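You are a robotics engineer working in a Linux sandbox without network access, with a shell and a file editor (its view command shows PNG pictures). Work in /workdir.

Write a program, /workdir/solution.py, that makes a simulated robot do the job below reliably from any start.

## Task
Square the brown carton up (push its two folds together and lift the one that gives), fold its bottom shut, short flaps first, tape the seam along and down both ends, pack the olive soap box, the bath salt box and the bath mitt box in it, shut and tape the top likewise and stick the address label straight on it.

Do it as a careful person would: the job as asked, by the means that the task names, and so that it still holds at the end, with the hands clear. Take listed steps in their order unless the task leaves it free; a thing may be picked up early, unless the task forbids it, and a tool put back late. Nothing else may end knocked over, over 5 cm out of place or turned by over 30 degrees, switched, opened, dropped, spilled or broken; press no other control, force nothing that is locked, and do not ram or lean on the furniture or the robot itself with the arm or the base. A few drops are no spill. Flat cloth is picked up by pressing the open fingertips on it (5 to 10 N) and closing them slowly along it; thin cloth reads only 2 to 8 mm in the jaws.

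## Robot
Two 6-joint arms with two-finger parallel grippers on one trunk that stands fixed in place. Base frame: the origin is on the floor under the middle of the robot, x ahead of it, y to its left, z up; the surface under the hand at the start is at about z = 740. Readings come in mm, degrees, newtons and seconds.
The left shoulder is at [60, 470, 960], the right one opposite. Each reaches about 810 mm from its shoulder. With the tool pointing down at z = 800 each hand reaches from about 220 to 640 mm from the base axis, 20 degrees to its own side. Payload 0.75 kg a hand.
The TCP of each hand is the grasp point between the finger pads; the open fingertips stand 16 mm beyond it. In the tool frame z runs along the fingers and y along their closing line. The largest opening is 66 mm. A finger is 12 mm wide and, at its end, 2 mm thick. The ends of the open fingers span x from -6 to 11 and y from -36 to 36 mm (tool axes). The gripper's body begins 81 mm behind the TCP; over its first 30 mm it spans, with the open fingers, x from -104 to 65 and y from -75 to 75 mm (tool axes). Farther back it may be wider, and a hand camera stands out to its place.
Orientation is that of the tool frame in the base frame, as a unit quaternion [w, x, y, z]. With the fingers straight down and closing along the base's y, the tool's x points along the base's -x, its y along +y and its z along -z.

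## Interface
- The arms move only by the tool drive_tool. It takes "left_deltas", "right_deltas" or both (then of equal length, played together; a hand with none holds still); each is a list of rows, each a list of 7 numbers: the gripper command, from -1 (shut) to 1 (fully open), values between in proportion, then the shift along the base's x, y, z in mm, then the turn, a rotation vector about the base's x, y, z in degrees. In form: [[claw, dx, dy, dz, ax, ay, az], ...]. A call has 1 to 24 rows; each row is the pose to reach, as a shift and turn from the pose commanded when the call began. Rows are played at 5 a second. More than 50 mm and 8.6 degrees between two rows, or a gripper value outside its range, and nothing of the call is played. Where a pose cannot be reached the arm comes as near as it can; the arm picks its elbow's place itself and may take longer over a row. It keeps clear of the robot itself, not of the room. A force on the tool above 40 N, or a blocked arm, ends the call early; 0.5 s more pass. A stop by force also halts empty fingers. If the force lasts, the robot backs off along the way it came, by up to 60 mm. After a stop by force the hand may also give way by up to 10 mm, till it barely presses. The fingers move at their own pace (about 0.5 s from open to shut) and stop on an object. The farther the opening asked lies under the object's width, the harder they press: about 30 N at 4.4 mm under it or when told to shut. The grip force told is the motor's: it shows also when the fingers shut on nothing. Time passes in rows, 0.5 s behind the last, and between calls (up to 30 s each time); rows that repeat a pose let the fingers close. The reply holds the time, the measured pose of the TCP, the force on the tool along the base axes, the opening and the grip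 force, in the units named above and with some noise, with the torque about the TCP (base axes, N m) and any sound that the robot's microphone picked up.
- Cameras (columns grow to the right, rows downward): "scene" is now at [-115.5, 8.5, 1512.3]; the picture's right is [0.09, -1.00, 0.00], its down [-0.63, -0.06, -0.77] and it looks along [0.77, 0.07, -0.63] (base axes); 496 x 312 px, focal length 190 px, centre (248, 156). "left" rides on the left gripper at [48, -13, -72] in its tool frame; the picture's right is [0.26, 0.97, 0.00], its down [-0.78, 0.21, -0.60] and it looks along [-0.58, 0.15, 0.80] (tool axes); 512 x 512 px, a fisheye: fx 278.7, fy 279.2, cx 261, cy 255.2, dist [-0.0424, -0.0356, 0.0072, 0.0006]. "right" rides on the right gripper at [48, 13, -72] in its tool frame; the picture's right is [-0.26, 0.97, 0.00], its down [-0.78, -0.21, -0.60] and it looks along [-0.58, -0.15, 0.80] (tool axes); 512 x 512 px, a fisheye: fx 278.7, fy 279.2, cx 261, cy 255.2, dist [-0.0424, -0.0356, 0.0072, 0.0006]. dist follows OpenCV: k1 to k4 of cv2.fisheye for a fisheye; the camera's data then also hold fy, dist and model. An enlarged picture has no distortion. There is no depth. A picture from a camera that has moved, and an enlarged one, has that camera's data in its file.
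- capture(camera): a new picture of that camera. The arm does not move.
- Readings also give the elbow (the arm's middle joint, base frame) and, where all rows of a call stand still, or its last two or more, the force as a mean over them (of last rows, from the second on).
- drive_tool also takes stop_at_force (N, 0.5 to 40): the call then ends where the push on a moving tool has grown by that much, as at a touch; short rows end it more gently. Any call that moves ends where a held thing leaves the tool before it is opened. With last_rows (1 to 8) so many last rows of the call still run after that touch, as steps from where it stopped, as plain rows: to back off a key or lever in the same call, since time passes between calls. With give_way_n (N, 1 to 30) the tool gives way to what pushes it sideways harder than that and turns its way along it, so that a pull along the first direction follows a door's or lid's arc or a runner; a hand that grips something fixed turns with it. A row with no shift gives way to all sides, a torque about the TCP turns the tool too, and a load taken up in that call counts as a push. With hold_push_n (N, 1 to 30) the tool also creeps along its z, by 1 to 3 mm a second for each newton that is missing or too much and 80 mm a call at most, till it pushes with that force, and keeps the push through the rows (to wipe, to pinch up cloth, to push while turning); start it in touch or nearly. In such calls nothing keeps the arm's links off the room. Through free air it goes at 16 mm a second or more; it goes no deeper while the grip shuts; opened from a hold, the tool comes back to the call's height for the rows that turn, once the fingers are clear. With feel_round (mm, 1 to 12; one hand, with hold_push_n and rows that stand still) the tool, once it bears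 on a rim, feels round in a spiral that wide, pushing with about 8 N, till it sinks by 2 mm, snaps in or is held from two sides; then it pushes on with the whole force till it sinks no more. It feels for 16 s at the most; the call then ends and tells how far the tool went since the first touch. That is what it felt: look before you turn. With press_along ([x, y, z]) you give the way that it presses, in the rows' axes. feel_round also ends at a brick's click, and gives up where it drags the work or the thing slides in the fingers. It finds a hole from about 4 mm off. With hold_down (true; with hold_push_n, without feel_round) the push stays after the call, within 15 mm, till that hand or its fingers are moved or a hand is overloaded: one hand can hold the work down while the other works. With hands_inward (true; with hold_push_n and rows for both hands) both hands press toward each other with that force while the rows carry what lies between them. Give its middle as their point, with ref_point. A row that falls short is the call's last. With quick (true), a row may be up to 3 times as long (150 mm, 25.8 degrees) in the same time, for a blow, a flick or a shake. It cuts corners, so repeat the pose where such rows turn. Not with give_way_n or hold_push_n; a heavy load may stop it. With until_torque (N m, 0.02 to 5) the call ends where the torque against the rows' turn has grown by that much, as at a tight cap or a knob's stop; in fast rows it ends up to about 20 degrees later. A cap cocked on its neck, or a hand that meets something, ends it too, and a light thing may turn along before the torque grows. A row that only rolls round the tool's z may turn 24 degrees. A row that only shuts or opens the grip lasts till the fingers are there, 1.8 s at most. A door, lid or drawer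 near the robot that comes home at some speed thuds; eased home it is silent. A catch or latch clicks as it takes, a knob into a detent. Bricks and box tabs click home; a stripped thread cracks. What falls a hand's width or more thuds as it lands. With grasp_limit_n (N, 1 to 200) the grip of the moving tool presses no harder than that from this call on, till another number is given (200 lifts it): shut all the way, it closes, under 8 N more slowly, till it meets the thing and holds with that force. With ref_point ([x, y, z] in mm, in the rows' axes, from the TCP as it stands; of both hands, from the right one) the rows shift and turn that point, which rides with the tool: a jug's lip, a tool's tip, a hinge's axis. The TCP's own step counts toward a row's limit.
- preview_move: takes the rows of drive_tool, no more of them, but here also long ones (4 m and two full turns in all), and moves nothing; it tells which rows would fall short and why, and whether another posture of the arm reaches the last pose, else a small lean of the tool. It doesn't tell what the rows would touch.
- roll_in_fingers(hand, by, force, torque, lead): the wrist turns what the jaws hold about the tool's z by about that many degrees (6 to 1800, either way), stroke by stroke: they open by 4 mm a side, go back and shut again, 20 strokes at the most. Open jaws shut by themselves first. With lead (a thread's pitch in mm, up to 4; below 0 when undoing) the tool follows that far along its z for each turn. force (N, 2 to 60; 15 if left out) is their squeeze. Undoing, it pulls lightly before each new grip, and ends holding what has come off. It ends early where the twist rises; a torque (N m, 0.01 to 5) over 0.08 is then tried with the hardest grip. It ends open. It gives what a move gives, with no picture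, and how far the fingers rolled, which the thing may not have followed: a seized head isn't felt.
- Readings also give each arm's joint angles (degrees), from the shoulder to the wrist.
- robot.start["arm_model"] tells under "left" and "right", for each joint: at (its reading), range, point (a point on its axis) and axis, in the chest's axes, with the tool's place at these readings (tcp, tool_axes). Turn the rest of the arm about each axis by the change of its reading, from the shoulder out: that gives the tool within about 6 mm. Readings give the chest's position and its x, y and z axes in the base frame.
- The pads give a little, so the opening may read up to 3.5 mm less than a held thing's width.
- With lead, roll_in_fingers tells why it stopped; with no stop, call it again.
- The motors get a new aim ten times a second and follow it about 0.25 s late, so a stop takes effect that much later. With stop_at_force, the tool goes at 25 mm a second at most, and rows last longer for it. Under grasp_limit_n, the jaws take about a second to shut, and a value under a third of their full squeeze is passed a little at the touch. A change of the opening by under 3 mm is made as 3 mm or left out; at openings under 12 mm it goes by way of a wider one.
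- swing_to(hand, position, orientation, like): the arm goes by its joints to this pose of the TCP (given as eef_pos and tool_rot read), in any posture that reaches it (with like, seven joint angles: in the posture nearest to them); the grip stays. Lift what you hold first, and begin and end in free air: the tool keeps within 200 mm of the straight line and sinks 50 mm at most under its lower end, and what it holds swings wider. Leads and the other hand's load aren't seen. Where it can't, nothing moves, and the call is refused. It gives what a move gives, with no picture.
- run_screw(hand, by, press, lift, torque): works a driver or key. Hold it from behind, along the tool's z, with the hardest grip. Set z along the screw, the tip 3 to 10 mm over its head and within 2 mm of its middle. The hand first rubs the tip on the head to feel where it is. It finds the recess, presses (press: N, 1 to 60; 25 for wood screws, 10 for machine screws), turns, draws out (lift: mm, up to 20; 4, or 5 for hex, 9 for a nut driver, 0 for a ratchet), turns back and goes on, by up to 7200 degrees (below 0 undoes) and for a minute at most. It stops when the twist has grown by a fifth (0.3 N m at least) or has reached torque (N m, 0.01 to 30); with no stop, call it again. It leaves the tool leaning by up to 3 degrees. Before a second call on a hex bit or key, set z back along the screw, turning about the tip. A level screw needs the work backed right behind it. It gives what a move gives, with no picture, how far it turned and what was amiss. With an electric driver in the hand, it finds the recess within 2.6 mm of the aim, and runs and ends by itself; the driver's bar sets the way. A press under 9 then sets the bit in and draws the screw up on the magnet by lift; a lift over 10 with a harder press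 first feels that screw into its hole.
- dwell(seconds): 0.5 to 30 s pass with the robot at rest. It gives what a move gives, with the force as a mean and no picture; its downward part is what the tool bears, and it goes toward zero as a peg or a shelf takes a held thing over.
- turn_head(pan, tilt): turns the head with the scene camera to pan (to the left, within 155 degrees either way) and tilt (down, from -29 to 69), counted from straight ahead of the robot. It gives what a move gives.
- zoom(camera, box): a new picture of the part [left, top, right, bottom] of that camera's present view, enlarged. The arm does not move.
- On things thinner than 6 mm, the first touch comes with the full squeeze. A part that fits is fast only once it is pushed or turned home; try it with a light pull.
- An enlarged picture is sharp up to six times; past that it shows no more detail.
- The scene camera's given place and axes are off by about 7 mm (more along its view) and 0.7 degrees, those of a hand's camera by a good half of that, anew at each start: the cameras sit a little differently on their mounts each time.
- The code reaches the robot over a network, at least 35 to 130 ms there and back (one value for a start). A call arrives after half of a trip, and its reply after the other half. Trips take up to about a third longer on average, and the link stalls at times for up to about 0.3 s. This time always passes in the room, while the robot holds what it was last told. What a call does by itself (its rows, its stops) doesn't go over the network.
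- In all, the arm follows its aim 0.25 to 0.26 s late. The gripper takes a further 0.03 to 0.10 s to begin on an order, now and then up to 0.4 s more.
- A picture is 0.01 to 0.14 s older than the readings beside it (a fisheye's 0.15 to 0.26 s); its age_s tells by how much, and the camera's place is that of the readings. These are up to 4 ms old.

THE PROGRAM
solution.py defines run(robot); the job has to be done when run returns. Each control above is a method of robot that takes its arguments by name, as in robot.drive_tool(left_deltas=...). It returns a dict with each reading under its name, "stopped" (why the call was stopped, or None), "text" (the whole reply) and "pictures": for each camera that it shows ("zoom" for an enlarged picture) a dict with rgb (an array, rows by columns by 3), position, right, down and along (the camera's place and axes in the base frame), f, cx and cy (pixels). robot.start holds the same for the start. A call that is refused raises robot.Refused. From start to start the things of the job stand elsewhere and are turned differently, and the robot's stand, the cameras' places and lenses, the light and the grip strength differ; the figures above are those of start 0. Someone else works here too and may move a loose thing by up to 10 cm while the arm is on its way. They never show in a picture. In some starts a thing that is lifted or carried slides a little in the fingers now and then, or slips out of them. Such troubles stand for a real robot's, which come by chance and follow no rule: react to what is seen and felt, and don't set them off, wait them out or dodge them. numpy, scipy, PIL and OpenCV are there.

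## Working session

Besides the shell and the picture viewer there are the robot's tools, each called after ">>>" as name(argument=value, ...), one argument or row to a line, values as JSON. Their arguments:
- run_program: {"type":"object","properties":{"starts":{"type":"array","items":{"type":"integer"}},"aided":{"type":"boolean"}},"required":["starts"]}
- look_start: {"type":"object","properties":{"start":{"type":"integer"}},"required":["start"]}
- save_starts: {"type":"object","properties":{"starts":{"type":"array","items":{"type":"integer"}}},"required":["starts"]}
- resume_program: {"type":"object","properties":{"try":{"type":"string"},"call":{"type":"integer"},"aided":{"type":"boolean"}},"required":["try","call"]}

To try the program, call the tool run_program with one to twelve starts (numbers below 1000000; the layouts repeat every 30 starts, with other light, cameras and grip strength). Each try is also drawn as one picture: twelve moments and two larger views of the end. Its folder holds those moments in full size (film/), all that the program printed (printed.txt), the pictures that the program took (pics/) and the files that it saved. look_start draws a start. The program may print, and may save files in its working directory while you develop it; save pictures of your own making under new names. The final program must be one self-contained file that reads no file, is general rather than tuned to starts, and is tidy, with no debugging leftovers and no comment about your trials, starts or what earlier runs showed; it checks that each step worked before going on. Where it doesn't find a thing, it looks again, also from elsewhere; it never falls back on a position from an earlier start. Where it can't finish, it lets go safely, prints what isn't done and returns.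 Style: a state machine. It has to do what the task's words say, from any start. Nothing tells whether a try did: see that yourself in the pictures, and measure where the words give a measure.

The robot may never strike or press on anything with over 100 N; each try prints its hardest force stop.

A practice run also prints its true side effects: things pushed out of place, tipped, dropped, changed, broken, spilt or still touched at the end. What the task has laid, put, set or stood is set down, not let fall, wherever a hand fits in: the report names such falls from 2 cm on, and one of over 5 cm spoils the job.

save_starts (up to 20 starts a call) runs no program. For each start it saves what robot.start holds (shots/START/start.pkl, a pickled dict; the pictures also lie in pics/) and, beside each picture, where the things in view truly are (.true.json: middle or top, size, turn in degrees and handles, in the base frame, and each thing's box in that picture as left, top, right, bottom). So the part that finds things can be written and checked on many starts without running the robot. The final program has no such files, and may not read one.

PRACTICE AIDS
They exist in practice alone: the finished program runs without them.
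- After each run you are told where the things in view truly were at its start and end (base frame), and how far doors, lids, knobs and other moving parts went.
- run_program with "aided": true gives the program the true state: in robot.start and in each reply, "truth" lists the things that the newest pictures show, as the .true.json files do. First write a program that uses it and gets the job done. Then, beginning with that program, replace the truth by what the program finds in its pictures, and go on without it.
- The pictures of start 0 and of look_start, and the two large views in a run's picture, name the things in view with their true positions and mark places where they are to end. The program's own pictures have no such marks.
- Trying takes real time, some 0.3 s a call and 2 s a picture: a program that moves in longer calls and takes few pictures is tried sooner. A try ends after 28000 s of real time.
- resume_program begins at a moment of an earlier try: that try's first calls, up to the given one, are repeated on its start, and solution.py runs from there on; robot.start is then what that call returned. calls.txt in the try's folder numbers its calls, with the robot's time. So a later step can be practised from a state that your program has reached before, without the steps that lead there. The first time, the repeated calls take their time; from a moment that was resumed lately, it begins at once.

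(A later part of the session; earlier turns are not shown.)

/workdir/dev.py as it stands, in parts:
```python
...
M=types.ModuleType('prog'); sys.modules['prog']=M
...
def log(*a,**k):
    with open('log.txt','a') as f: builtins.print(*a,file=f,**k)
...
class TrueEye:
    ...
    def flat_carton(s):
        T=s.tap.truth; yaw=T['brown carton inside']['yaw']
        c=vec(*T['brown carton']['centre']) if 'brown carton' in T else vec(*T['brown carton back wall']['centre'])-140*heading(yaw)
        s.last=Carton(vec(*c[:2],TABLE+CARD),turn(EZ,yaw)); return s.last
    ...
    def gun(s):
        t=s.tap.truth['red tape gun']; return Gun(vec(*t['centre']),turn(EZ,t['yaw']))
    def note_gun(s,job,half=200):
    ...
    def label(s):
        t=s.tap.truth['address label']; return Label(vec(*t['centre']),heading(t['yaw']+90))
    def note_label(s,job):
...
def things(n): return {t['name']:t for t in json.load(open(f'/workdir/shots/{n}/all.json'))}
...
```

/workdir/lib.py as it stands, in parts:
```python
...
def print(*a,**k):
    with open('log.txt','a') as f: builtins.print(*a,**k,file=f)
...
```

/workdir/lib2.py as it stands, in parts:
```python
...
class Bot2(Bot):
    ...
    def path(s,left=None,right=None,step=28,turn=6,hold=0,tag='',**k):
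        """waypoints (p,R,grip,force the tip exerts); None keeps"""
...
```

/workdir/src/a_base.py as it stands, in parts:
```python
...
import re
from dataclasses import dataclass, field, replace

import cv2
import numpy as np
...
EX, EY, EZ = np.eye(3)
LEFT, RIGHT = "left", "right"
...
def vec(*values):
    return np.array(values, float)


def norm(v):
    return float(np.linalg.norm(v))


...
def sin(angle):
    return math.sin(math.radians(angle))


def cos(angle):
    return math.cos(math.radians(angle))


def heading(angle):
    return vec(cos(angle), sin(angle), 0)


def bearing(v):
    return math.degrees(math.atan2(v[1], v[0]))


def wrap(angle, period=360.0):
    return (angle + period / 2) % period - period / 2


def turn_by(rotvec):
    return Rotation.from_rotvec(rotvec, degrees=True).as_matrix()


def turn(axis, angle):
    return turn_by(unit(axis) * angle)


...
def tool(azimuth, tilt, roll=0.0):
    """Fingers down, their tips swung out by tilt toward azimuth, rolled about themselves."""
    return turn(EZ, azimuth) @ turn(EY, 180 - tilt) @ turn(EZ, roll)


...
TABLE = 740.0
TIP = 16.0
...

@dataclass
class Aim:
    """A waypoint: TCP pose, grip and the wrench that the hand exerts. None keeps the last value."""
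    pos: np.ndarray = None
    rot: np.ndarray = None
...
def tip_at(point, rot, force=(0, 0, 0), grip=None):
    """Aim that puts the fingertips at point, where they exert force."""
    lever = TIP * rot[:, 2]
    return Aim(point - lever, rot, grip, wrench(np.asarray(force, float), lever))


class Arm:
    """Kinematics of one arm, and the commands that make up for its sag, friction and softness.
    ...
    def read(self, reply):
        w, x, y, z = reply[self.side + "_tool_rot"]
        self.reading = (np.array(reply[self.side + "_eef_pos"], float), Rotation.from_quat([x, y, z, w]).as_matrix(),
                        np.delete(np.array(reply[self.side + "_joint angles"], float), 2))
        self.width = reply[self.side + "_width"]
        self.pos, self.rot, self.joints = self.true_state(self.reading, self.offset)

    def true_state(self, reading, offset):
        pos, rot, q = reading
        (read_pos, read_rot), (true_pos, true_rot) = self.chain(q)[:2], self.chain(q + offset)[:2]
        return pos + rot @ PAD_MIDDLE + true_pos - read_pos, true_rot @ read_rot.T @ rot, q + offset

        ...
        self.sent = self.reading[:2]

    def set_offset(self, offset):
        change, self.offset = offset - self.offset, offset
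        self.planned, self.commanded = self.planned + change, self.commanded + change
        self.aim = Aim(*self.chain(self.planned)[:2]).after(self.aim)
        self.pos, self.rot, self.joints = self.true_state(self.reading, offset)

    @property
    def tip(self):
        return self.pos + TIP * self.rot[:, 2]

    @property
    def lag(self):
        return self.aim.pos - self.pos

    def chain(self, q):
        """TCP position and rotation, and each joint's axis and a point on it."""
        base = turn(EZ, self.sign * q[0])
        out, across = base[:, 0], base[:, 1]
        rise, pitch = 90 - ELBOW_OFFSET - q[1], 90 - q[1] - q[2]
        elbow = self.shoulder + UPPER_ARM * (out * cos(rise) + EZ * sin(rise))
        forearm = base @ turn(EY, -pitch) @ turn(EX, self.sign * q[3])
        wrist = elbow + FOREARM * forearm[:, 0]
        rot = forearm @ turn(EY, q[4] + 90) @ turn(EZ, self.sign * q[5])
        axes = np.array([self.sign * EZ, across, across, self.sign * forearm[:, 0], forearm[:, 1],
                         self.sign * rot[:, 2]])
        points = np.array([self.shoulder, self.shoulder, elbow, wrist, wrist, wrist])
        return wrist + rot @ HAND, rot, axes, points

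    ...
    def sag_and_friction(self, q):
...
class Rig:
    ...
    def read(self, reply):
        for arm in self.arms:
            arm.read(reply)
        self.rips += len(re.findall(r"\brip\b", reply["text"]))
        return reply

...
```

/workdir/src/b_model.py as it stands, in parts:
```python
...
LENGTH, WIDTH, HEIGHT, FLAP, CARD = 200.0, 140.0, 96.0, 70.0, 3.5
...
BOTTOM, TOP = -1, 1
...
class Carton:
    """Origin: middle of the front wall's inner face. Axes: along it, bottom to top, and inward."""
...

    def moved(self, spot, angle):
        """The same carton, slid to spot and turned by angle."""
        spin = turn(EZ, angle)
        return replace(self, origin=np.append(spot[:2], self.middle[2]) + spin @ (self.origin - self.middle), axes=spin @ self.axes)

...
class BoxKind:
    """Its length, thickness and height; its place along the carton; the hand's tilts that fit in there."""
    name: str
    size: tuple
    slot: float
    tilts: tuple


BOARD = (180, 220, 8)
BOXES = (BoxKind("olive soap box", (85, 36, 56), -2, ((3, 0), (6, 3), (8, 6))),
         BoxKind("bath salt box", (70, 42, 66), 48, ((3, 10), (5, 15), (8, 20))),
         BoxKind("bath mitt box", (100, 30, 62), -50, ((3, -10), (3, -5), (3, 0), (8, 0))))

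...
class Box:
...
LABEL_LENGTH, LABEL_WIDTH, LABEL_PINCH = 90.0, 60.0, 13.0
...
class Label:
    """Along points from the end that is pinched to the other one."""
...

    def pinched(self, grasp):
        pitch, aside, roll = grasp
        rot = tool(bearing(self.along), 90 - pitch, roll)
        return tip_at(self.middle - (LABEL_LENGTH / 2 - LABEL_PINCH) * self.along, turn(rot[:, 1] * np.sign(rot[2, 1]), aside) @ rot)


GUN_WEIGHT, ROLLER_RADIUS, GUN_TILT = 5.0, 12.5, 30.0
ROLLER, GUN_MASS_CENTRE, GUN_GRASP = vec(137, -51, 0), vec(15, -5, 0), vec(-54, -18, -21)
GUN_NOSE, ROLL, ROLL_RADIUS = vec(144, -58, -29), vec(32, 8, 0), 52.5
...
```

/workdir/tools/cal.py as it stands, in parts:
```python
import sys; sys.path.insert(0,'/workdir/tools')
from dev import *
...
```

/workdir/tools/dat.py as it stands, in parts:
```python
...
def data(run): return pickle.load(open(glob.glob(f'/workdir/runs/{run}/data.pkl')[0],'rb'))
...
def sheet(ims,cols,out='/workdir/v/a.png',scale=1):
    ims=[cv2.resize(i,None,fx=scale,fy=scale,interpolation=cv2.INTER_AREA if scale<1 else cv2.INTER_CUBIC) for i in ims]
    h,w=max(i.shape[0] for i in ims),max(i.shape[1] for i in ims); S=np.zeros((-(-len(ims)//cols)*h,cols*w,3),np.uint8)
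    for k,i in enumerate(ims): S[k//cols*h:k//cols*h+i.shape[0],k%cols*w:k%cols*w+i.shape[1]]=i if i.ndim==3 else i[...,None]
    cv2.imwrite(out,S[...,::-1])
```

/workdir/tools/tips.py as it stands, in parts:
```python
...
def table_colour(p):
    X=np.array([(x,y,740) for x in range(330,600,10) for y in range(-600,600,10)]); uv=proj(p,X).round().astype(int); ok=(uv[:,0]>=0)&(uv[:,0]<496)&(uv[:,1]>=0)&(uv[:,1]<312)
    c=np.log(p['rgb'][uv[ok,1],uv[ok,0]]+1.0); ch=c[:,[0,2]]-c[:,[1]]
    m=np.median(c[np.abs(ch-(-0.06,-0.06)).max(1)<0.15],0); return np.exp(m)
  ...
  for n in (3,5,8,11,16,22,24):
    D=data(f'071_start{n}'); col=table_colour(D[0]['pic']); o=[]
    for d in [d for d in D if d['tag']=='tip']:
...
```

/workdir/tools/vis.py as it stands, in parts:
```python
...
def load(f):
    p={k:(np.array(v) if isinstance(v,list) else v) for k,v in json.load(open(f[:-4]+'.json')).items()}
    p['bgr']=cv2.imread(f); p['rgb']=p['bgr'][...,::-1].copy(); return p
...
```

View /workdir/v/a.png

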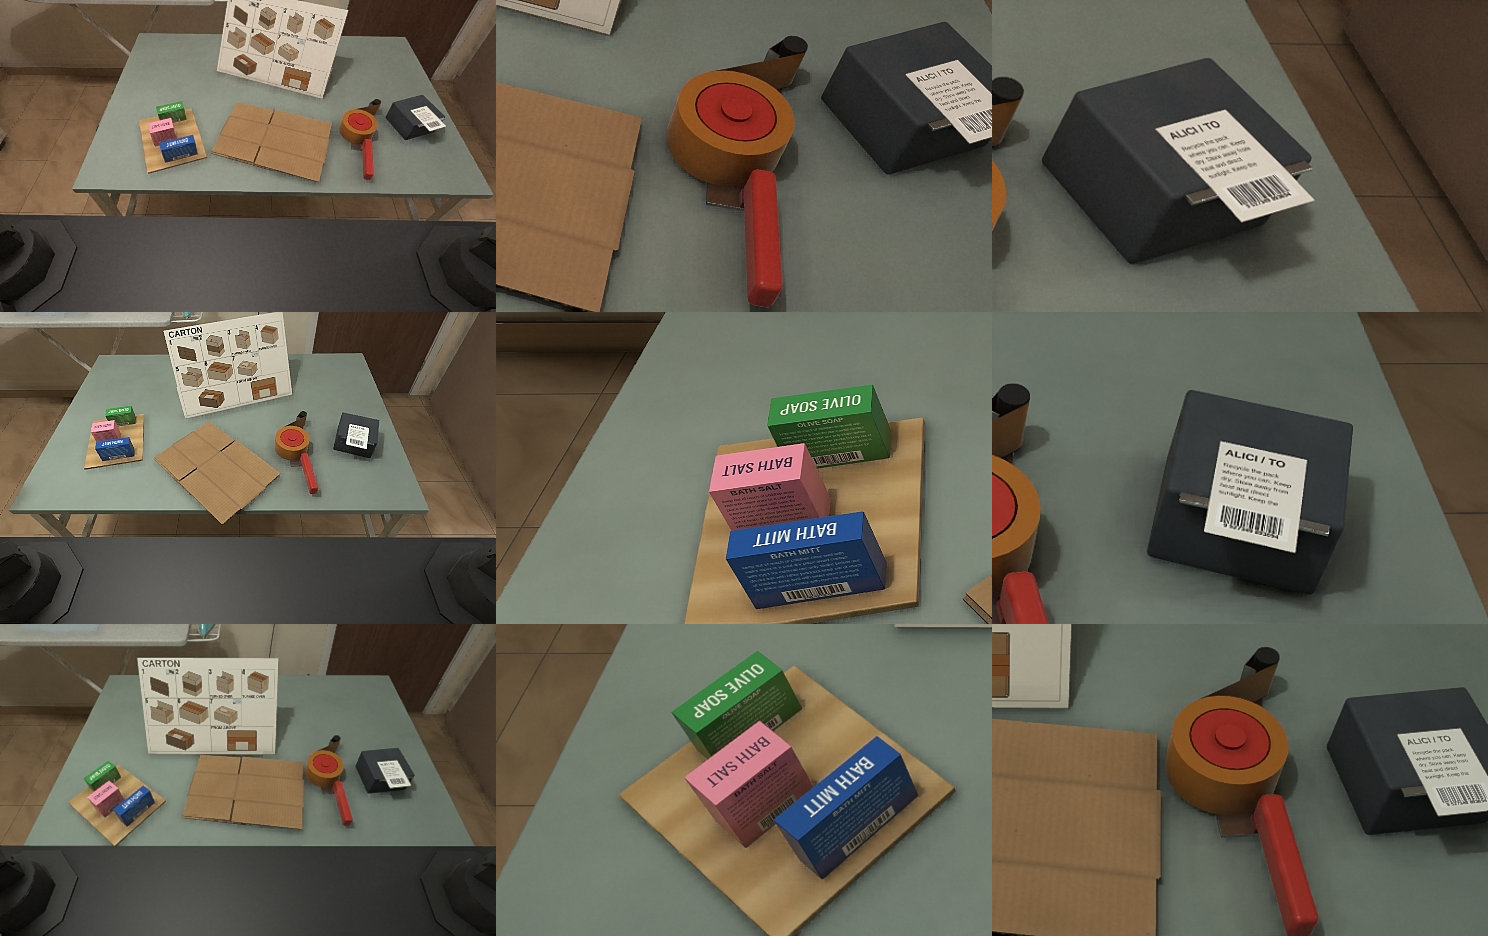

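```bash
cd /workdir; python3 - <<'E'
s=open('src/b_model.py').read()
def rep(a,b):
    global s
    assert a in s,a
    s=s.replace(a,b)
rep('''    def moved(self, spot, angle):
        """The same carton''','''    def panels(self):
        """Corners of the inner faces of all walls and flaps, and their outward normals."""
        short = WIDTH * vec(cos(self.shear), 0, sin(self.shear))
        starts = np.array([-LENGTH / 2 * EX, LENGTH / 2 * EX, LENGTH / 2 * EX + short, short - LENGTH / 2 * EX])
        ends = starts[[1, 2, 3, 0]]
        outward = (ends - starts)[:, ::-1] * (1, 0, -1) / vec(LENGTH, WIDTH, LENGTH, WIDTH)[:, None]
        half = (HEIGHT / 2 - vec(0, CARD, 0, CARD))[:, None] * EY
        faces, normals = [[starts - half, ends - half, ends + half, starts + half]], [outward]
        for end in (BOTTOM, TOP):
            angles = np.radians([[self.flaps[wall, end]] for wall in range(4)])
            out, hinge = (FLAP - 1) * (end * EY * np.cos(angles) - outward * np.sin(angles)), end * half
            faces.append([starts + hinge, ends + hinge, ends + hinge + out, starts + hinge + out])
            normals.append(outward * np.cos(angles) + end * EY * np.sin(angles))
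        return self.origin + np.hstack(faces).swapaxes(0, 1) @ self.axes.T, np.vstack(normals) @ self.axes.T

    def with_flaps(self, angles):
        return replace(self, flaps={**self.flaps, **angles})

    def moved(self, spot, angle):
        """The same carton''')
rep('''    name: str
    size: tuple
''','''    name: str
    colour: str
    size: tuple
''')
rep('"olive soap box", (','"olive soap box", "green", ('); rep('"bath salt box", (','"bath salt box", "pink", ('); rep('"bath mitt box", (','"bath mitt box", "blue", (')
rep('''    def pinched(self, grasp):''','''    @property
    def corners(self):
        across = np.cross(EZ, self.along)
        return np.array([self.middle + (i * LABEL_LENGTH * self.along + j * LABEL_WIDTH * across) / 2
                         for i, j in ((-1, -1), (1, -1), (1, 1), (-1, 1))])

    def pinched(self, grasp):''')
rep('''

@dataclass
class Gun:''','''

def cylinder(middle, radius, half_length):
    return np.array([middle + radius * heading(a) + end * half_length * EZ for a in range(0, 360, 18) for end in (-1, 1)])


HANDLE_SHAPE = np.array([(x + math.copysign(dx, x + 94), -18 + y * dy, z * dz) for x in (-150, -38) for y in (-1, 1) for z in (-1, 1)
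                         for dx, dy, dz in ((3, 8, 12), (0, 11, 12), (0, 8, 15))])
HUB_SHAPE, ROLL_SHAPE = cylinder(ROLL + 25 * EZ, 37, 0.5), cylinder(ROLL, ROLL_RADIUS, 24)
ROLLER_SHAPE = cylinder(ROLLER, ROLLER_RADIUS, 25)


@dataclass
class Gun:''')
open('src/b_model.py','w').write(s)
E
cat > src/c_eye.py <<'E'


# ---------------------------------------------------------------- pictures

PICTURE_SIZE = vec(496, 312)
FINGER_SHAPE = np.array([(x, y, TIP - back) for back in (0, 70) for x in (-5 - 0.3 * back, 5 + 0.17 * back) for y in (0, 1 + 0.39 * back)])


def ramp(values, low, high):
    return np.clip((values - low) / (high - low), 0, 1)


@dataclass
class Camera:
    """Its axes are rows: the picture's right, its down and the view."""
    position: np.ndarray
    axes: np.ndarray
    focal: float
    centre: np.ndarray

    @classmethod
    def of(cls, data):
        return cls(np.array(data["position"], float), np.array([data["right"], data["down"], data["along"]], float),
                   data["f"], vec(data["cx"], data["cy"]) - 0.5)

    def corrected(self, error):
        return replace(self, position=self.position + error[3:], axes=self.axes @ turn_by(error[:3]).T)

    def project(self, points):
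        local = (points - self.position) @ self.axes.T
        return self.centre + self.focal * local[..., :2] / local[..., 2:]

    def on_level(self, pixel, z):
        ray = np.append((pixel - self.centre) / self.focal, 1) @ self.axes
        return self.position + ray * (z - self.position[2]) / ray[2]

    def scale(self, point):
        """Pixels to the millimetre there."""
        return self.focal / ((point - self.position) @ self.axes[2])


class Picture:
    """A picture of the head camera. Its colours are judged against the table's, which takes out the light."""

    def __init__(self, camera, rgb, table_colour):
        self.camera = camera
        self.tone = np.log((rgb + 4.0) / (table_colour + 4)).astype(np.float32)
        red, blue = self.tone[..., 0] - self.tone[..., 1], self.tone[..., 2] - self.tone[..., 1]
        self.light = self.tone.max(axis=2)
        self.warmth = red - blue
        grey = 1 - ramp(np.maximum(np.abs(red - 0.03), np.abs(blue - 0.03)), 0.12, 0.2)
        self.colours = {
            "card": ramp(red, 0.08, 0.18) * ramp(-blue, 0.09, 0.19) * ramp(red, 1.1, 0.9),
            "red": ramp(red, 0.6, 0.8) * ramp(blue, -0.36, -0.24),
            "amber": ramp(red, 0.25, 0.4) * ramp(-blue, 0.33, 0.45),
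            "green": ramp(-red, 0.15, 0.3) * ramp(-blue, 0.12, 0.27),
            "pink": ramp(red, 0.18, 0.3) * ramp(blue, -0.08, 0.04) * ramp(red, 0.95, 0.8),
            "blue": ramp(blue - red, 0.3, 0.5) * ramp(blue, 0.15, 0.3),
            "white": grey * ramp(self.tone.min(axis=2), 0.08, 0.22),
            "table": grey * ramp(red, 0.07, 0.04) * ramp(self.light, -0.8, -0.6) * ramp(self.light, 0.35, 0.25)}
        self.colours["dark"] = (1 - self.colours["card"]) * ramp(self.light, -0.4, -0.55)

    def evidence(self, colour, *unsure):
        """From 1 where the colour shows to -1 where another one does; 0 on those that may hide it."""
        own = self.colours[colour]
        hidden = np.clip(sum((self.colours[name] for name in unsure), np.zeros_like(own)), 0, 1)
        return own - (1 - own) * (1 - hidden)

    def values(self, image, points):
        """What an image of this picture's size holds where points show; 0 outside it."""
        pixels = self.camera.project(points).astype(np.float32)
        found = cv2.remap(image, pixels.reshape(-1, pixels.shape[-2], 2), None, cv2.INTER_LINEAR)
        return found.reshape(points.shape[:-1] + image.shape[2:])

    def silhouette(self, shapes):
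        """Mask of the convex shapes, each given by its corners."""
        mask = np.zeros(self.light.shape, np.uint8)
        for shape in shapes:
            pixels = np.round(16 * self.camera.project(shape)).astype(np.int32)
            cv2.fillConvexPoly(mask, cv2.convexHull(pixels), 1, shift=4)
        return mask

    def total(self, image, shapes):
        mask = self.silhouette(shapes)
        return cv2.mean(image, mask)[0] * cv2.countNonZero(mask)

    def share(self, image, shapes):
        return cv2.mean(image, self.silhouette(shapes))[0]

    def blob(self, colour, region, z):
        """Middle of the largest patch of a colour that lies in a region, if it is at the height z; or None."""
        mask = (self.colours[colour] > 0.5) * self.silhouette([region])
        count, _, stats, middles = cv2.connectedComponentsWithStats(cv2.morphologyEx(mask, cv2.MORPH_CLOSE, np.ones((3, 3))))
        areas = stats[1:, cv2.CC_STAT_AREA] / self.camera.scale(region.mean(axis=0)) ** 2
        return self.camera.on_level(middles[1 + areas.argmax()], z) if count > 1 and areas.max() > 500 else None

    @cached_property
    def slopes(self):
        """Gradients of light and of warmth, but for those round the robot's hands."""
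        clear = cv2.erode(1 - self.colours["dark"], np.ones((5, 5)))
        return np.dstack([clear * cv2.Sobel(cv2.GaussianBlur(image, (0, 0), 1.2), -1, dx, 1 - dx, scale=1 / 8)
                          for image in (self.light, self.warmth) for dx in (1, 0)]), clear

    def edge_support(self, faces):
        """How well the picture bears out those edges of the flat faces that the faces themselves do not hide."""
        eye = self.camera.position
        starts, ends = faces.reshape(-1, 3), np.roll(faces, -1, axis=1).reshape(-1, 3)
        points = starts[:, None] + np.linspace(0.06, 0.94, 9)[:, None] * (ends - starts)[:, None]
        sides = faces[:, 1] - faces[:, 0], faces[:, 3] - faces[:, 0]
        frames = np.linalg.inv(np.stack([*sides, eye - faces[:, 0]], axis=2))
        local = np.einsum("fij,epj->epfi", frames, points - eye)
        reach = -1 / np.minimum(local[..., 2], -1e-9)
        hidden = ((reach < 0.992) & (np.abs(local[..., :2] * reach[..., None] - 0.5) < 0.5).all(axis=3)).any(axis=2)
        runs = self.camera.project(ends) - self.camera.project(starts)
        slopes, clear = (self.values(image, points) for image in self.slopes)
        lengths = np.linalg.norm(runs, axis=1, keepdims=True)
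        across = np.abs(slopes[..., ::2] * runs[:, None, 1:] - slopes[..., 1::2] * runs[:, None, :1]).sum(axis=2)
        return np.sum(~hidden * (lengths * across / (across + 0.04 * lengths + 1e-9) - 0.3 * lengths * clear)) / 9

    def fingertips(self, pos, rot, width, reach):
        """Where the ends of the open fingers show, within reach of where this pose puts them, and how plainly."""
        half = 36
        darkness = cv2.copyMakeBorder(2 * ramp(np.exp(self.light), 0.8, 0.4) - 1, *[200] * 4, cv2.BORDER_CONSTANT, value=0)
        scores, tips = [], []
        for side in (-1, 1):
            pixels = self.camera.project(pos + ((FINGER_SHAPE + width / 2 * EY) * (1, side, 1)) @ rot.T)
            tips.append(pixels[:4].mean(axis=0))
            fine = np.zeros((8 * (2 * half + 1),) * 2, np.uint8)
            cv2.fillConvexPoly(fine, cv2.convexHull(np.round(8 * (pixels - tips[-1] + half + 0.5) - 0.5).astype(np.int32)), 255)
            finger = cv2.resize(fine, None, fx=1 / 8, fy=1 / 8, interpolation=cv2.INTER_AREA).astype(np.float32)
            weight = cv2.getGaussianKernel(2 * half + 1, norm(pixels[4:].mean(axis=0) - tips[-1]) / 4, cv2.CV_32F)
            template = (finger - cv2.GaussianBlur(finger, (0, 0), 2)) * weight * weight.T
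            window = cv2.getRectSubPix(darkness, (2 * (half + reach) + 1,) * 2, tuple(tips[-1] + 200))
            scores.append(cv2.matchTemplate(window, template / np.abs(template).sum(), cv2.TM_CCORR))
        spread = np.ones((19, 19), np.uint8)
        both = cv2.dilate(scores[0], spread) + cv2.dilate(scores[1], spread)
        near = cv2.dilate(np.uint8(both == both.max()), spread)
        peaks = [cv2.minMaxLoc(cv2.resize(score * near, None, fx=4, fy=4, interpolation=cv2.INTER_CUBIC)) for score in scores]
        return (np.array([tip + (np.array(peak[3]) - 1.5) / 4 - reach for tip, peak in zip(tips, peaks)]),
                np.array([peak[1] for peak in peaks]))


def climb(score, start, steps, levels):
    """Pattern search for the highest score, with steps that are halved levels times."""
    best = np.array(start, float)
    top = score(best)
    for level in range(levels):
        for _ in range(20):
            origin = best
            for move in [*np.diag(np.asarray(steps) / 2 ** level), None]:
                for trial in (best + move, best - move) if move is not None else (2 * best - origin,):
                    value = score(trial)
                    if value > top:
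                        best, top = trial, value
                        break
            if best is origin:
                break
    return top, best


def fit_flat_or_standing(picture, prior, flaps=(), wide=False):
    """The carton near prior, with its shear and the given flaps' angles, and the share of it that looks like card."""
    evidence = picture.evidence("card", "dark", "green", "pink", "blue", "red")
    lying = abs(prior.axes[2, 2]) > 0.5

    def carton(x):
        sheared = replace(prior, shear=prior.shear + x[3] * (prior.shear > 10)).with_flaps({f: x[4 + i] for i, f in enumerate(flaps)})
        return sheared.moved(prior.middle + vec(x[0], x[1], 0), x[2])

    def slabs(x):
        faces, normals = carton(x).panels()
        return np.hstack([faces, faces + CARD * normals[:, None]]), normals

    def outline_score(x):
        return picture.total(evidence, slabs(x)[0]) - (0.2 if lying else 2) * x[3] ** 2

    def full_score(x):
        corners, normals = slabs(x)
        outside = np.sum(normals * (picture.camera.position - corners[:, 0]), axis=1) > 0
        return outline_score(x) + 4 * picture.edge_support(np.where(outside[:, None, None], corners[:, 4:], corners[:, :4]))

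    rest = [prior.flaps[flap] for flap in flaps]
    starts = [(0, 0, angle, 0) for angle in ((0, -30, 30, -60, 60) if wide else (0,))]
    _, x = max((climb(lambda x: outline_score([*x, *rest]), start, (24, 24, 10, 12), 3) for start in starts), key=lambda fit: fit[0])
    x = np.append(x, rest)
    for rounds in range(2):
        _, x[:4] = climb(lambda pose: full_score([*pose, *x[4:]]), x[:4], (3, 3, 2, 2), 3)
        for i in range(4, len(x)):
            x[i] = max(np.arange(-60, 96, 3), key=lambda angle: full_score(np.where(np.arange(len(x)) == i, angle, x)))
        if not flaps:
            break
    return carton(x), picture.share(evidence, slabs(x)[0])


def fit_box(picture, kind, spot, foot=TABLE + BOARD[2]):
    evidence = picture.evidence(kind.colour, "dark", *(other.colour for other in BOXES if other != kind))

    def box(x):
        return Box(kind, vec(x[0], x[1], foot + kind.size[2]), x[2])

    def score(x):
        return picture.total(evidence, [box(x).corners]) + 4 * picture.edge_support(box(x).corners[BOX_FACES])

    _, x = max((climb(lambda x: picture.total(evidence, [box(x).corners]), (*spot[:2], yaw), (12, 12, 16), 3) for yaw in range(0, 180, 45)),
               key=lambda fit: fit[0])
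    _, x = climb(score, x, (2, 2, 3), 3)
    return box(x), picture.share(evidence, [box(x).corners])


def gun_score(picture):
    """How well a gun at an origin and with axes covers the red of its handle and hub, and the amber of its tape."""
    red, amber = picture.evidence("red", "dark"), picture.evidence("amber", "dark")
    roll = np.maximum(red, amber)

    def score(origin, axes):
        handle, hub, tape, roller = (origin + shape @ axes.T for shape in (HANDLE_SHAPE, HUB_SHAPE, ROLL_SHAPE, ROLLER_SHAPE))
        return picture.total(red, [handle, hub]) + picture.total(roll, [tape])

    return score


def fit_gun(picture, spot):
    score = gun_score(picture)

    def gun(x):
        axes = turn(EZ, x[2])
        return Gun(vec(x[0], x[1], GUN_LYING_Z) - axes @ ROLL, axes)

    _, x = max((climb(lambda x: score(gun(x).origin, gun(x).axes), (*spot[:2], yaw), (12, 12, 8), 6) for yaw in (0, -25, 25, -50, 50)),
               key=lambda fit: fit[0])
    found = gun(x)
    return found, picture.share(picture.evidence("red"), [found.origin + shape @ found.axes.T for shape in (HANDLE_SHAPE, HUB_SHAPE)])


def fit_label(picture, spot):
    evidence = cv2.morphologyEx(picture.evidence("white"), cv2.MORPH_CLOSE, np.ones((7, 7)))

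    def label(x):
        return Label(vec(x[0], x[1], spot[2]), heading(x[2]))

    def score(x):
        return picture.total(evidence, [label(x).corners]) + 4 * picture.edge_support(label(x).corners[None])

    _, x = max((climb(lambda x: picture.total(evidence, [label(x).corners]), (*spot[:2], yaw), (8, 8, 12), 3) for yaw in (0, -45, 45, 90)),
               key=lambda fit: fit[0])
    _, x = climb(score, (*x[:2], wrap(x[2], 180)), (1, 1, 1.5), 3)
    return label(x), picture.share(evidence, [label(x).corners])
E
python3 - <<'E'
s=open('/workdir/src/a_base.py').read()
s=s.replace("from dataclasses import dataclass, field, replace\n","from dataclasses import dataclass, field, replace\nfrom functools import cached_property\n"); open('/workdir/src/a_base.py','w').write(s)
s=open('/workdir/src/b_model.py').read()
s=s.replace("GUN_WEIGHT, ROLLER_RADIUS, GUN_TILT = 5.0, 12.5, 30.0","GUN_WEIGHT, ROLLER_RADIUS, GUN_TILT, GUN_LYING_Z = 5.0, 12.5, 30.0, TABLE + 29")
s=s.replace("BOARD = (180, 220, 8)\n","BOARD = (180, 220, 8)\nBOX_FACES = np.array([(1, 3, 7, 5), (0, 1, 3, 2), (4, 5, 7, 6), (0, 1, 5, 4), (2, 3, 7, 6)])\n"); open('/workdir/src/b_model.py','w').write(s)
E
cat > /tmp/t7.py <<'E'
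import sys,time; sys.path[:0]=['/tmp','/workdir/tools']
from dev import *; from dat import data,sheet; from tips import table_colour
import cv2
def calib(D,col):
    arms={s:Arm(s) for s in (LEFT,RIGHT)}; V=[(arms[d['arm']['side']],d['arm'],Camera.of(d['pic']),d['pic']['rgb']) for d in D if d['tag']=='tip']
    x=np.zeros(18); sd=np.r_[.5,.5,.5,5,5,5,[1.5,.5,.5,3,1.5,3]*2]
    def state(arm,a,x): return arm.true_state((a['pos'],a['rot'],a['q']),x[6:12] if arm.side==LEFT else x[12:])[:2]
    for reach in (48,10):
        S=[Picture(c.corrected(x[:6]),rgb,col).fingertips(*state(arm,a,x),a['w'],reach) for arm,a,c,rgb in V]
        def res(x):
            r=[]
            for (arm,a,c,_),(uv,sc) in zip(V,S):
                p,R=state(arm,a,x); r.append((c.corrected(x[:6]).project(p+np.array([(0,s*(a['w']/2+.5),16) for s in(-1,1)])@R.T)-uv)/c.scale(p)*(sc>.3)[:,None])
            return np.r_[np.ravel(r)/.8,x/sd]
        f=least_squares(res,x,loss='cauchy' if reach<20 else 'soft_l1'); x=f.x
    e=np.hypot(*f.fun[:-18].reshape(-1,2).T)*.8; return x,np.percentile(e[e>0],[50,90])
if __name__=='__main__':
  CAL={}
  for n in (3,5,8,11,16,22,24):
    D=data(f'071_start{n}'); col=table_colour(D[0]['pic']); t=time.time(); x,e=calib(D,col); CAL[n]=x,col; print(n,x,e,round(time.time()-t))
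  pickle.dump(CAL,open('/tmp/calx.pkl','wb'))
E
python3 /tmp/t7.py
cat > /tmp/t8.py <<'E'
import sys,time; sys.path[:0]=['/tmp','/workdir/tools']
from dev import *; from dat import data,sheet
import cv2
CAL=pickle.load(open('/tmp/calx.pkl','rb')); ims=[]
def draw(P,rgb,shapes):
    im=rgb.copy()
    for s in shapes: cv2.polylines(im,[cv2.convexHull(np.round(P.camera.project(s)*16).astype(np.int32))],True,(0,255,255),1,cv2.LINE_AA,4)
    return im
for n,(x,col) in CAL.items():
    D={d['tag']:d for d in data(f'071_start{n}')}; T=things(n); P={k:Picture(Camera.of(d['pic']).corrected(x[:6]),d['pic']['rgb'],col) for k,d in D.items() if k!='hand'}; t=time.time()
    yaw=T['brown carton inside']['yaw']; c0=vec(*T['brown carton back wall']['centre'])-140*heading(yaw); tr=Carton(vec(*c0[:2],743.5),turn(EZ,yaw))
    c,q=fit_flat_or_standing(P['flat'],tr.moved(tr.middle+(20,-20,0),8)); o=f'{n} flat {(c.origin-c0)[:2]} {bearing(c.axes[:,0])-yaw:.1f} q{q:.2f}'
    f,nn=c.panels(); im=[draw(P['flat'],D['flat']['pic']['rgb'],f+CARD*nn[:,None])]; B=[]
    for k in BOXES:
        tt=T[k.name]; b,q=fit_box(P['boxes'],k,vec(*tt['centre'])+(10,10,0)); B.append(b.corners); o+=f" {k.colour} {(b.top-tt['centre'])[:2]} {wrap(b.yaw-tt['yaw'],180):.0f} q{q:.2f}"
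    im.append(draw(P['boxes'],D['boxes']['pic']['rgb'],B))
    tt=T['red tape gun']; g,q=fit_gun(P['gun'],vec(*tt['centre'])+(20,0,0)); o+=f" gun {(g.origin-tt['centre'])[:2]} {bearing(g.axes[:,0])-tt['yaw']:.1f} q{q:.2f}"
    im.append(draw(P['gun'],D['gun']['pic']['rgb'],[g.origin+s@g.axes.T for s in (HANDLE_SHAPE,HUB_SHAPE,ROLL_SHAPE,ROLLER_SHAPE)]))
    tt=T['address label']; l,q=fit_label(P['label'],vec(*tt['centre'])+(5,5,0)); o+=f" label {(l.middle-tt['centre'])[:2]} {bearing(l.along)-tt['yaw']-90:.1f} q{q:.2f}"
    print(o.replace('  ',' '),round(time.time()-t,1)); ims+=im if n in(8,22,24) else []
sheet(ims,3)
E
python3 /tmp/t8.py
```

```text
3 [ -0.1  -0.6  -0.4 -11.8  -2.6  10.1   0.1  -0.4  -0.1   0.8  -0.3  -0.8  -0.7  -0.6   0.2   1.    1.   -0. ] [0.6 1.3] 3
5 [ 0.1 -0.1  0.2 -0.7 -2.8  5.4 -0.6 -0.2  0.   1.9 -0.4 -2.9  1.   0.3 -0.1 -2.5 -1.  -0.7] [0.7 1.8] 3
8 [-0.5 -0.   0.7 -5.9 -0.7  4.8 -0.6 -0.2 -0.3  1.1  0.6  0.  -0.1 -0.5  0.4  1.  -1.7 -3.6] [0.6 1.5] 3
11 [ 0.3 -0.7 -0.3  0.2 -0.9  5.6 -1.5 -0.4  0.5  5.6 -0.6  1.6  0.9  0.1  0.2 -3.2  0.8 -0.8] [0.7 1.3] 3
16 [-0.1 -0.4 -0.7  4.3  3.2 -4.5  0.6 -0.4  0.3 -0.2 -2.2 -4.1 -0.9 -0.4  0.   1.2  0.6 -3.2] [0.6 1.3] 3
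22 [ 0.5 -0.4 -0.5  7.3  2.  -8.8  2.7 -0.1  0.  -6.  -1.2 -1.4 -0.4 -0.2  0.3  1.1  0.2  3.6] [0.7 1.4] 4
24 [ 0.4 -1.  -0.3 -5.8  5.   9.4  1.7 -0.1 -0.  -2.5 -1.5 -1.1 -1.5 -0.5  0.1  2.6  1.6 -5.1] [0.8 1.6] 3
3 flat [ 3.2 -2. ] -1.0 q0.96 green [ 3. -2.] -4 q0.51 pink [ 3. -1.] -0 q0.54 blue [6. 0.] -2 q0.38 gun [ 4.8 -0.9] -0.5 q0.84 label [-0.8 -2.2] -1.1 q0.99 0.3
5 flat [ 2. -2.8] 0.0 q0.96 green [ 0.5 -3. ] 0 q0.37 pink [ 1.5 -1.5] -0 q0.67 blue [ 3. -2.5] -2 q0.51 gun [7.2 0.6] -0.3 q0.82 label [2.5 0. ] -0.6 q0.97 0.3
8 flat [5.6 2.3] -0.5 q0.96 green [4. 2.] -0 q0.42 pink [4. 2.] 2 q0.78 blue [6. 3.] -4 q0.58 gun [12.6 1.4] -0.2 q0.76 label [8. 1.] -1.2 q0.98 0.3
11 flat [ 0.2 -6.5] -1.0 q0.94 green [-1.5 -7. ] 0 q0.37 pink [-1.5 -4. ] 6 q0.57 blue [-0.5 -6. ] 1 q0.38 gun [ 0.9 -1.7] 0.5 q0.91 label [-3.8 -3. ] -1.0 q0.96 0.3
16 flat [ 5.5 -2.5] -0.5 q0.96 green [ 9. -3.] 0 q0.37 pink [ 7. -3.] 2 q0.58 blue [ 8. -3.] 2 q0.50 gun [ 8. -3.] -0.5 q0.80 label [ 2.2 -4.5] -1.2 q0.98 0.3
22 flat [ 2.3 -2.9] -1.5 q0.97 green [5. 1.] 2 q0.35 pink [3.5 0.5] 1 q0.60 blue [4. 0.] 1 q0.36 gun [5.3 0.9] 0.5 q0.84 label [-2.2 -0.8] -1.0 q0.98 0.3
24 flat [ 2.3 -3.1] 0.5 q0.96 green [ 5. -7.] 1 q0.47 pink [ 6. -6.] 0 q0.66 blue [10. -1.5] -9 q0.62 gun [ 6.9 -2.7] 0.5 q0.79 label [ 0.2 -5.8] -0.1 q0.98 0.3
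```

View /workdir/v/a.png

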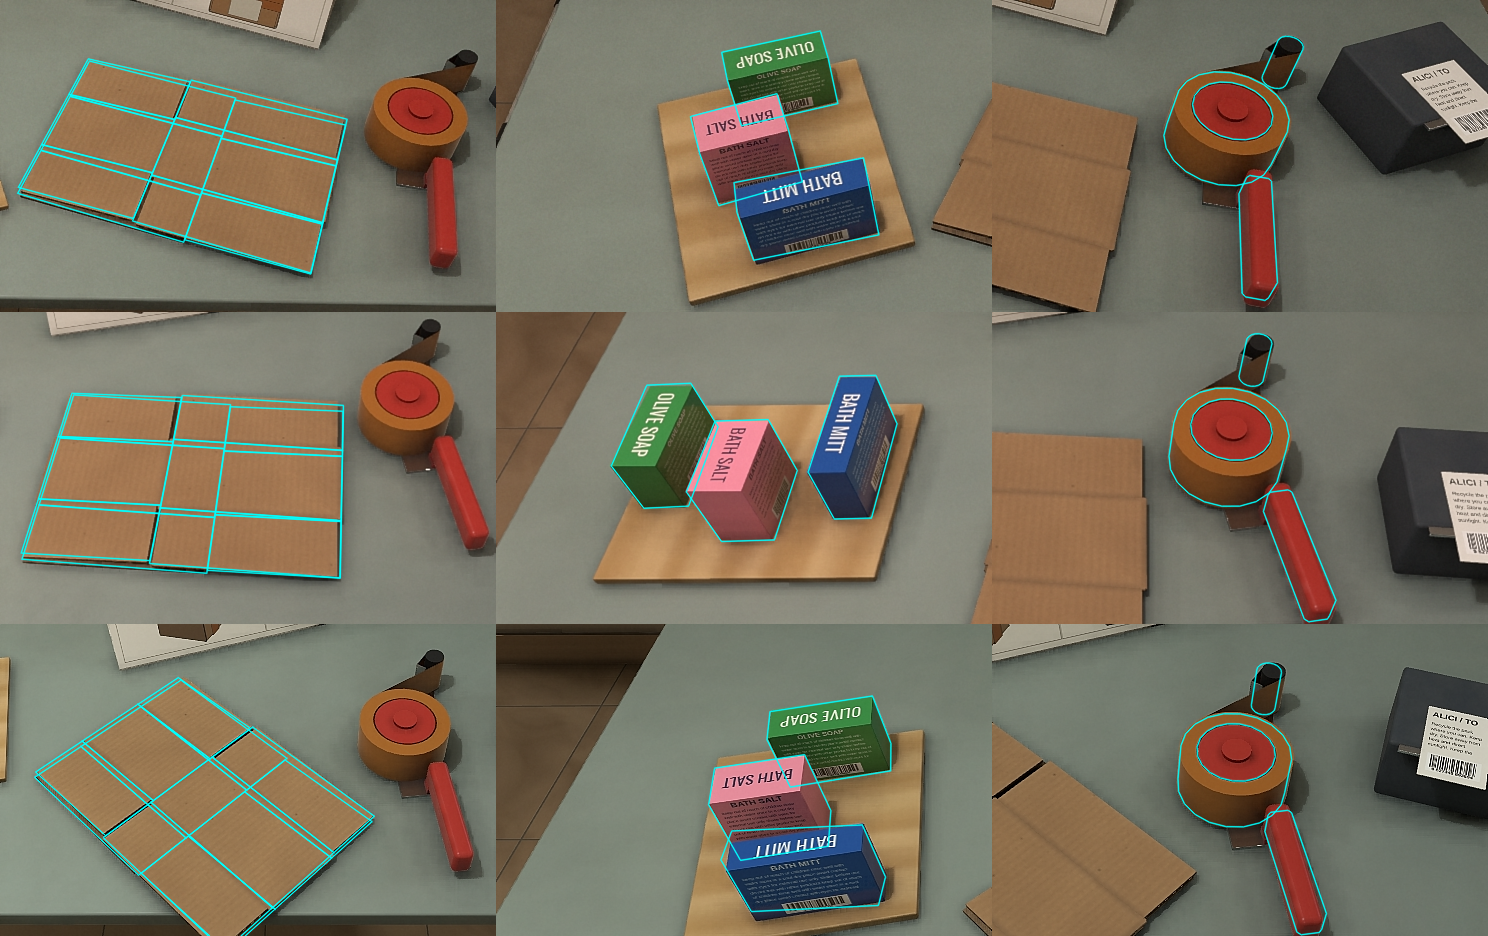

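```bash
cd /workdir; cat > /tmp/t9.py <<'E'
import sys,time; sys.path[:0]=['/tmp','/workdir/tools']
from dev import *; from dat import data
from scipy.sparse import lil_matrix
np.set_printoptions(precision=2)
CAL=pickle.load(open('/tmp/calx.pkl','rb')); arms={s:Arm(s) for s in (LEFT,RIGHT)}; S=[]
for n,(x,col) in CAL.items():
    DD=data(f'071_start{n}'); D={d['tag']:d for d in DD}; T=things(n); P={k:Picture(Camera.of(d['pic']).corrected(x[:6]),d['pic']['rgb'],col) for k,d in D.items() if k!='hand'}
    yaw=T['brown carton inside']['yaw']; c0=np.r_[(vec(*T['brown carton back wall']['centre'])-140*heading(yaw))[:2],743.5]; tr=Carton(c0,turn(EZ,yaw))
    O=[('flat',fit_flat_or_standing(P['flat'],tr)[0].middle,tr.middle)]
    for k in BOXES[:2]: t=vec(*T[k.name]['centre']); O.append(('boxes',np.r_[fit_box(P['boxes'],k,t)[0].top[:2],t[2]],t))
    t=vec(*T['address label']['centre']); O.append(('label',fit_label(P['label'],t)[0].middle,t))
    O=[(Camera.of(D[k]['pic']),P[k].camera.project(f),t) for k,f,t in O]; V=[]
    for d in DD:
        if d['tag']=='tip':
            a=d['arm']; arm=arms[a['side']]; c=Camera.of(d['pic']); uv,sc=Picture(c.corrected(x[:6]),d['pic']['rgb'],col).fingertips(*arm.true_state((a['pos'],a['rot'],a['q']),x[6:12] if arm.side==LEFT else x[12:])[:2],a['w'],10)
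            _,rot,ax,_=arm.chain(a['q']); sag=arm.sag_and_friction(a['q'])[0]; V.append((arm,a,c,uv,sc,sag,ax@np.cross(EZ,rot[:,0]),ax@np.cross(EZ,rot[:,2])))
    S.append((n,x,O,V))
pickle.dump(S,open('/tmp/S.pkl','wb'))
E
python3 /tmp/t9.py; cat > /tmp/t10.py <<'E'
import sys,time; sys.path[:0]=['/tmp','/workdir/tools']
from dev import *
np.set_printoptions(precision=2)
S=pickle.load(open('/tmp/S.pkl','rb')); sd=np.r_[.5,.5,.5,5,5,5,[1.5,.5,.5,3,1.5,3]*2]
names=['c2','c3','c5','sag2','sag3','sag4','sag5','bl6','bl4','bl5','tipz','tipx','tipw']
def res(x,g,O,V,wo):
    r=[]
    for arm,a,c,uv,sc,sag,gx,gz in V:
        e=vec(0,g[0]+g[3]*sag[1],g[1]+g[4]*sag[2],g[5]*sag[3]+g[8]*np.tanh(sag[3]/.03),g[2]+g[6]*sag[4]+g[9]*np.tanh(sag[4]/.02),g[7]*np.tanh(-gx[5]/.15))
        p,R=arm.true_state((a['pos'],a['rot'],a['q']),e+(x[6:12] if arm.side==LEFT else x[12:]))[:2]
        r.append((c.corrected(x[:6]).project(p+np.array([(g[11],s*(a['w']/2+.5+g[12]),16+g[10]) for s in(-1,1)])@R.T)-uv)/c.scale(p)*(sc>.3)[:,None])
    o=[(c.corrected(x[:6]).project(t)-uv)/c.scale(t) for c,uv,t in O]
    return np.r_[np.ravel(r)/.8,np.ravel(o)/.7*wo,x/sd]
L=[]
for n,x,O,V in S:
    f=lambda z:res(z[:18],z[18:],O,V,1); z=np.r_[x,np.zeros(13)]; r=f(z); L.append((z,r,np.array([(f(z+np.eye(31)[i]*.01)-r)/.01 for i in range(31)]).T))
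def solve(use,wo=1,g0=None):
    W=[np.ones(len(r)) for _,r,_ in L]; N=len(L); 
    for it in range(8):
        A=[];b=[]
        for i,((z,r,J),w) in enumerate(zip(L,W)):
            w=w.copy(); w[-26:-18]*=wo; M=np.zeros((len(r),18*N+13)); M[:,18*i:18*i+18]=J[:,:18]; M[:,-13:]=J[:,18:]*use; A.append(M*w[:,None]); b.append(-(r+(0 if g0 is None else J[:,18:]@g0))*w)
        A.append(np.c_[np.zeros((13,18*N)),np.eye(13)*.3]); b.append(np.zeros(13)); s=np.linalg.lstsq(np.vstack(A),np.concatenate(b),rcond=None)[0]; g=s[-13:] if g0 is None else g0
        R=[r+J@np.r_[s[18*i:18*i+18],g] for i,(z,r,J) in enumerate(L)]; W=[np.r_[1/np.sqrt(1+(r[:-26]/1.5)**2),np.ones(26)] for r in R]
    e=np.concatenate([np.hypot(*r[:-26].reshape(-1,2).T) for r in R])*.8; o=np.array([r[-26:-18].reshape(-1,2).mean(0)*.7 for r in R]); X=np.array([z[:18]+s[18*i:18*i+18] for i,(z,_,_) in enumerate(L)])
    return g,np.percentile(e[e>0],[50,90]),o,X
for use in ([],['bl6'],['bl6','tipz','tipx','tipw'],['bl6','sag2','sag3','sag4','sag5','tipz','tipx','tipw'],names):
    g,e,o,X=solve(np.array([k in use for k in names])); print({k:round(float(v),2) for k,v in zip(names,g) if k in use},e,'\n   mean cam',X[:,:6].mean(0),'joints',(X[:,6:12].mean(0)+X[:,12:].mean(0))/2)
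    _,e,o,X=solve(np.zeros(13),0,g); print('   without objects: mean',o.mean(0),'sd',o.std(0))
print('sd joints',np.r_[X[:,6:12],X[:,12:]].std(0),'cam',X[:,:6].std(0))
E
python3 /tmp/t10.py
```

```text
{} [0.79 1.68] 
   mean cam [ 0.12 -0.32  0.02 -1.59 -0.14  4.26] joints [ 0.05 -0.16  0.19  0.19 -0.28 -1.32]
   without objects: mean [-2.75  1.72] sd [2.7  1.53]
{'bl6': 0.85} [0.77 1.64] 
   mean cam [ 0.13 -0.29  0.02 -1.25 -0.18  4.58] joints [ 0.04 -0.15  0.18  0.18 -0.28 -1.48]
   without objects: mean [-2.7   1.71] sd [2.75 1.53]
{'bl6': 0.4, 'tipz': 0.07, 'tipx': 0.35, 'tipw': 0.81} [0.54 1.36] 
   mean cam [ 0.14 -0.4   0.02 -2.93 -0.38  3.88] joints [-0.02 -0.01  0.13  0.2  -0.25 -1.15]
   without objects: mean [-2.57  1.87] sd [2.73 1.33]
{'sag2': -0.03, 'sag3': -0.21, 'sag4': 0.46, 'sag5': -0.82, 'bl6': 0.41, 'tipz': -0.1, 'tipx': 0.41, 'tipw': 0.82} [0.52 1.33] 
   mean cam [ 0.16 -0.41  0.05 -3.14 -1.09  3.71] joints [-0.01  0.01  0.23  0.35 -0.28 -1.17]
   without objects: mean [-2.54  1.5 ] sd [2.74 1.3 ]
{'c2': -0.09, 'c3': 0.47, 'c5': -0.28, 'sag2': 0.0, 'sag3': -0.72, 'sag4': 0.6, 'sag5': -0.88, 'bl6': 0.43, 'bl4': -1.12, 'bl5': 0.01, 'tipz': -0.27, 'tipx': 0.39, 'tipw': 0.82} [0.55 1.29] 
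   mean cam [ 0.17 -0.41  0.06 -3.28 -1.36  3.9 ] joints [ 0.03 -0.    0.   -0.71 -0.   -1.13]
   without objects: mean [-2.46  1.19] sd [2.74 1.28]
sd joints [1.14 0.21 0.19 2.78 1.12 2.31] cam [0.34 0.3  0.46 5.79 2.87 6.36]
```

```bash
cd /workdir; cat >> /tmp/t10.py <<'E'
g=np.zeros(13); g[11]=.4; g[12]=.8
_,_,_,Xt=solve(np.zeros(13),1,g); _,_,_,Xe=solve(np.zeros(13),0,g)
for (n,x,O,V),xt,xe in zip(S,Xt,Xe):
    c=O[0][0]; o=f'{n}'
    for arm,sl in ((Arm(LEFT),slice(6,12)),(Arm(RIGHT),slice(12,18))):
        E=[]
        for p in ((360,0,850),(420,-120,745),(350,0,930),(400,-350,780)):
            for az,ti in((60,40),(90,20),(30,45),(120,45)):
                for ro in(90,150,-90):
                    X=vec(*p)*(1,arm.sign,1); Xh=c.corrected(xe[:6]).on_level(c.corrected(xt[:6]).project(X),X[2]); a=tip_at(Xh,tool(az*arm.sign,ti,ro)); q=arm.solve(a.pos,a.rot)
                    if q is not None: P,R=arm.chain(q-xe[sl]+xt[sl])[:2]; E.append(P+16*R[:,2]-X)
        o+=f' {arm.side} mean {np.mean(E,0)} sd {np.std(E,0)}'
    print(o)
E
python3 /tmp/t10.py | tail -7
```

```text
3 left mean [ 1.51  0.69 -1.82] sd [0.33 0.52 0.57] right mean [-0.28  0.11  0.23] sd [0.16 0.28 0.13]
5 left mean [ 0.85  0.18 -0.86] sd [0.24 0.3  0.23] right mean [ 0.64 -0.3  -0.79] sd [0.22 0.14 0.19]
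8 left mean [ 1.37  0.43 -1.58] sd [0.22 0.33 0.29] right mean [ 2.59 -0.71 -3.05] sd [0.17 0.45 0.66]
11 left mean [ 1.92  0.68 -2.08] sd [1.18 1.07 0.7 ] right mean [-2.16  0.31  2.47] sd [1.13 0.73 0.62]
16 left mean [ 3.33  0.92 -3.79] sd [0.65 1.   0.99] right mean [ 0.74 -0.52 -1.15] sd [0.64 0.63 0.19]
22 left mean [ 1.06  0.62 -1.41] sd [0.2  0.45 0.41] right mean [ 0.13  0.17 -0.37] sd [0.11 0.19 0.09]
24 left mean [ 2.48  0.85 -2.99] sd [0.86 1.06 0.92] right mean [-1.06  0.24  0.74] sd [0.79 0.85 0.37]
```

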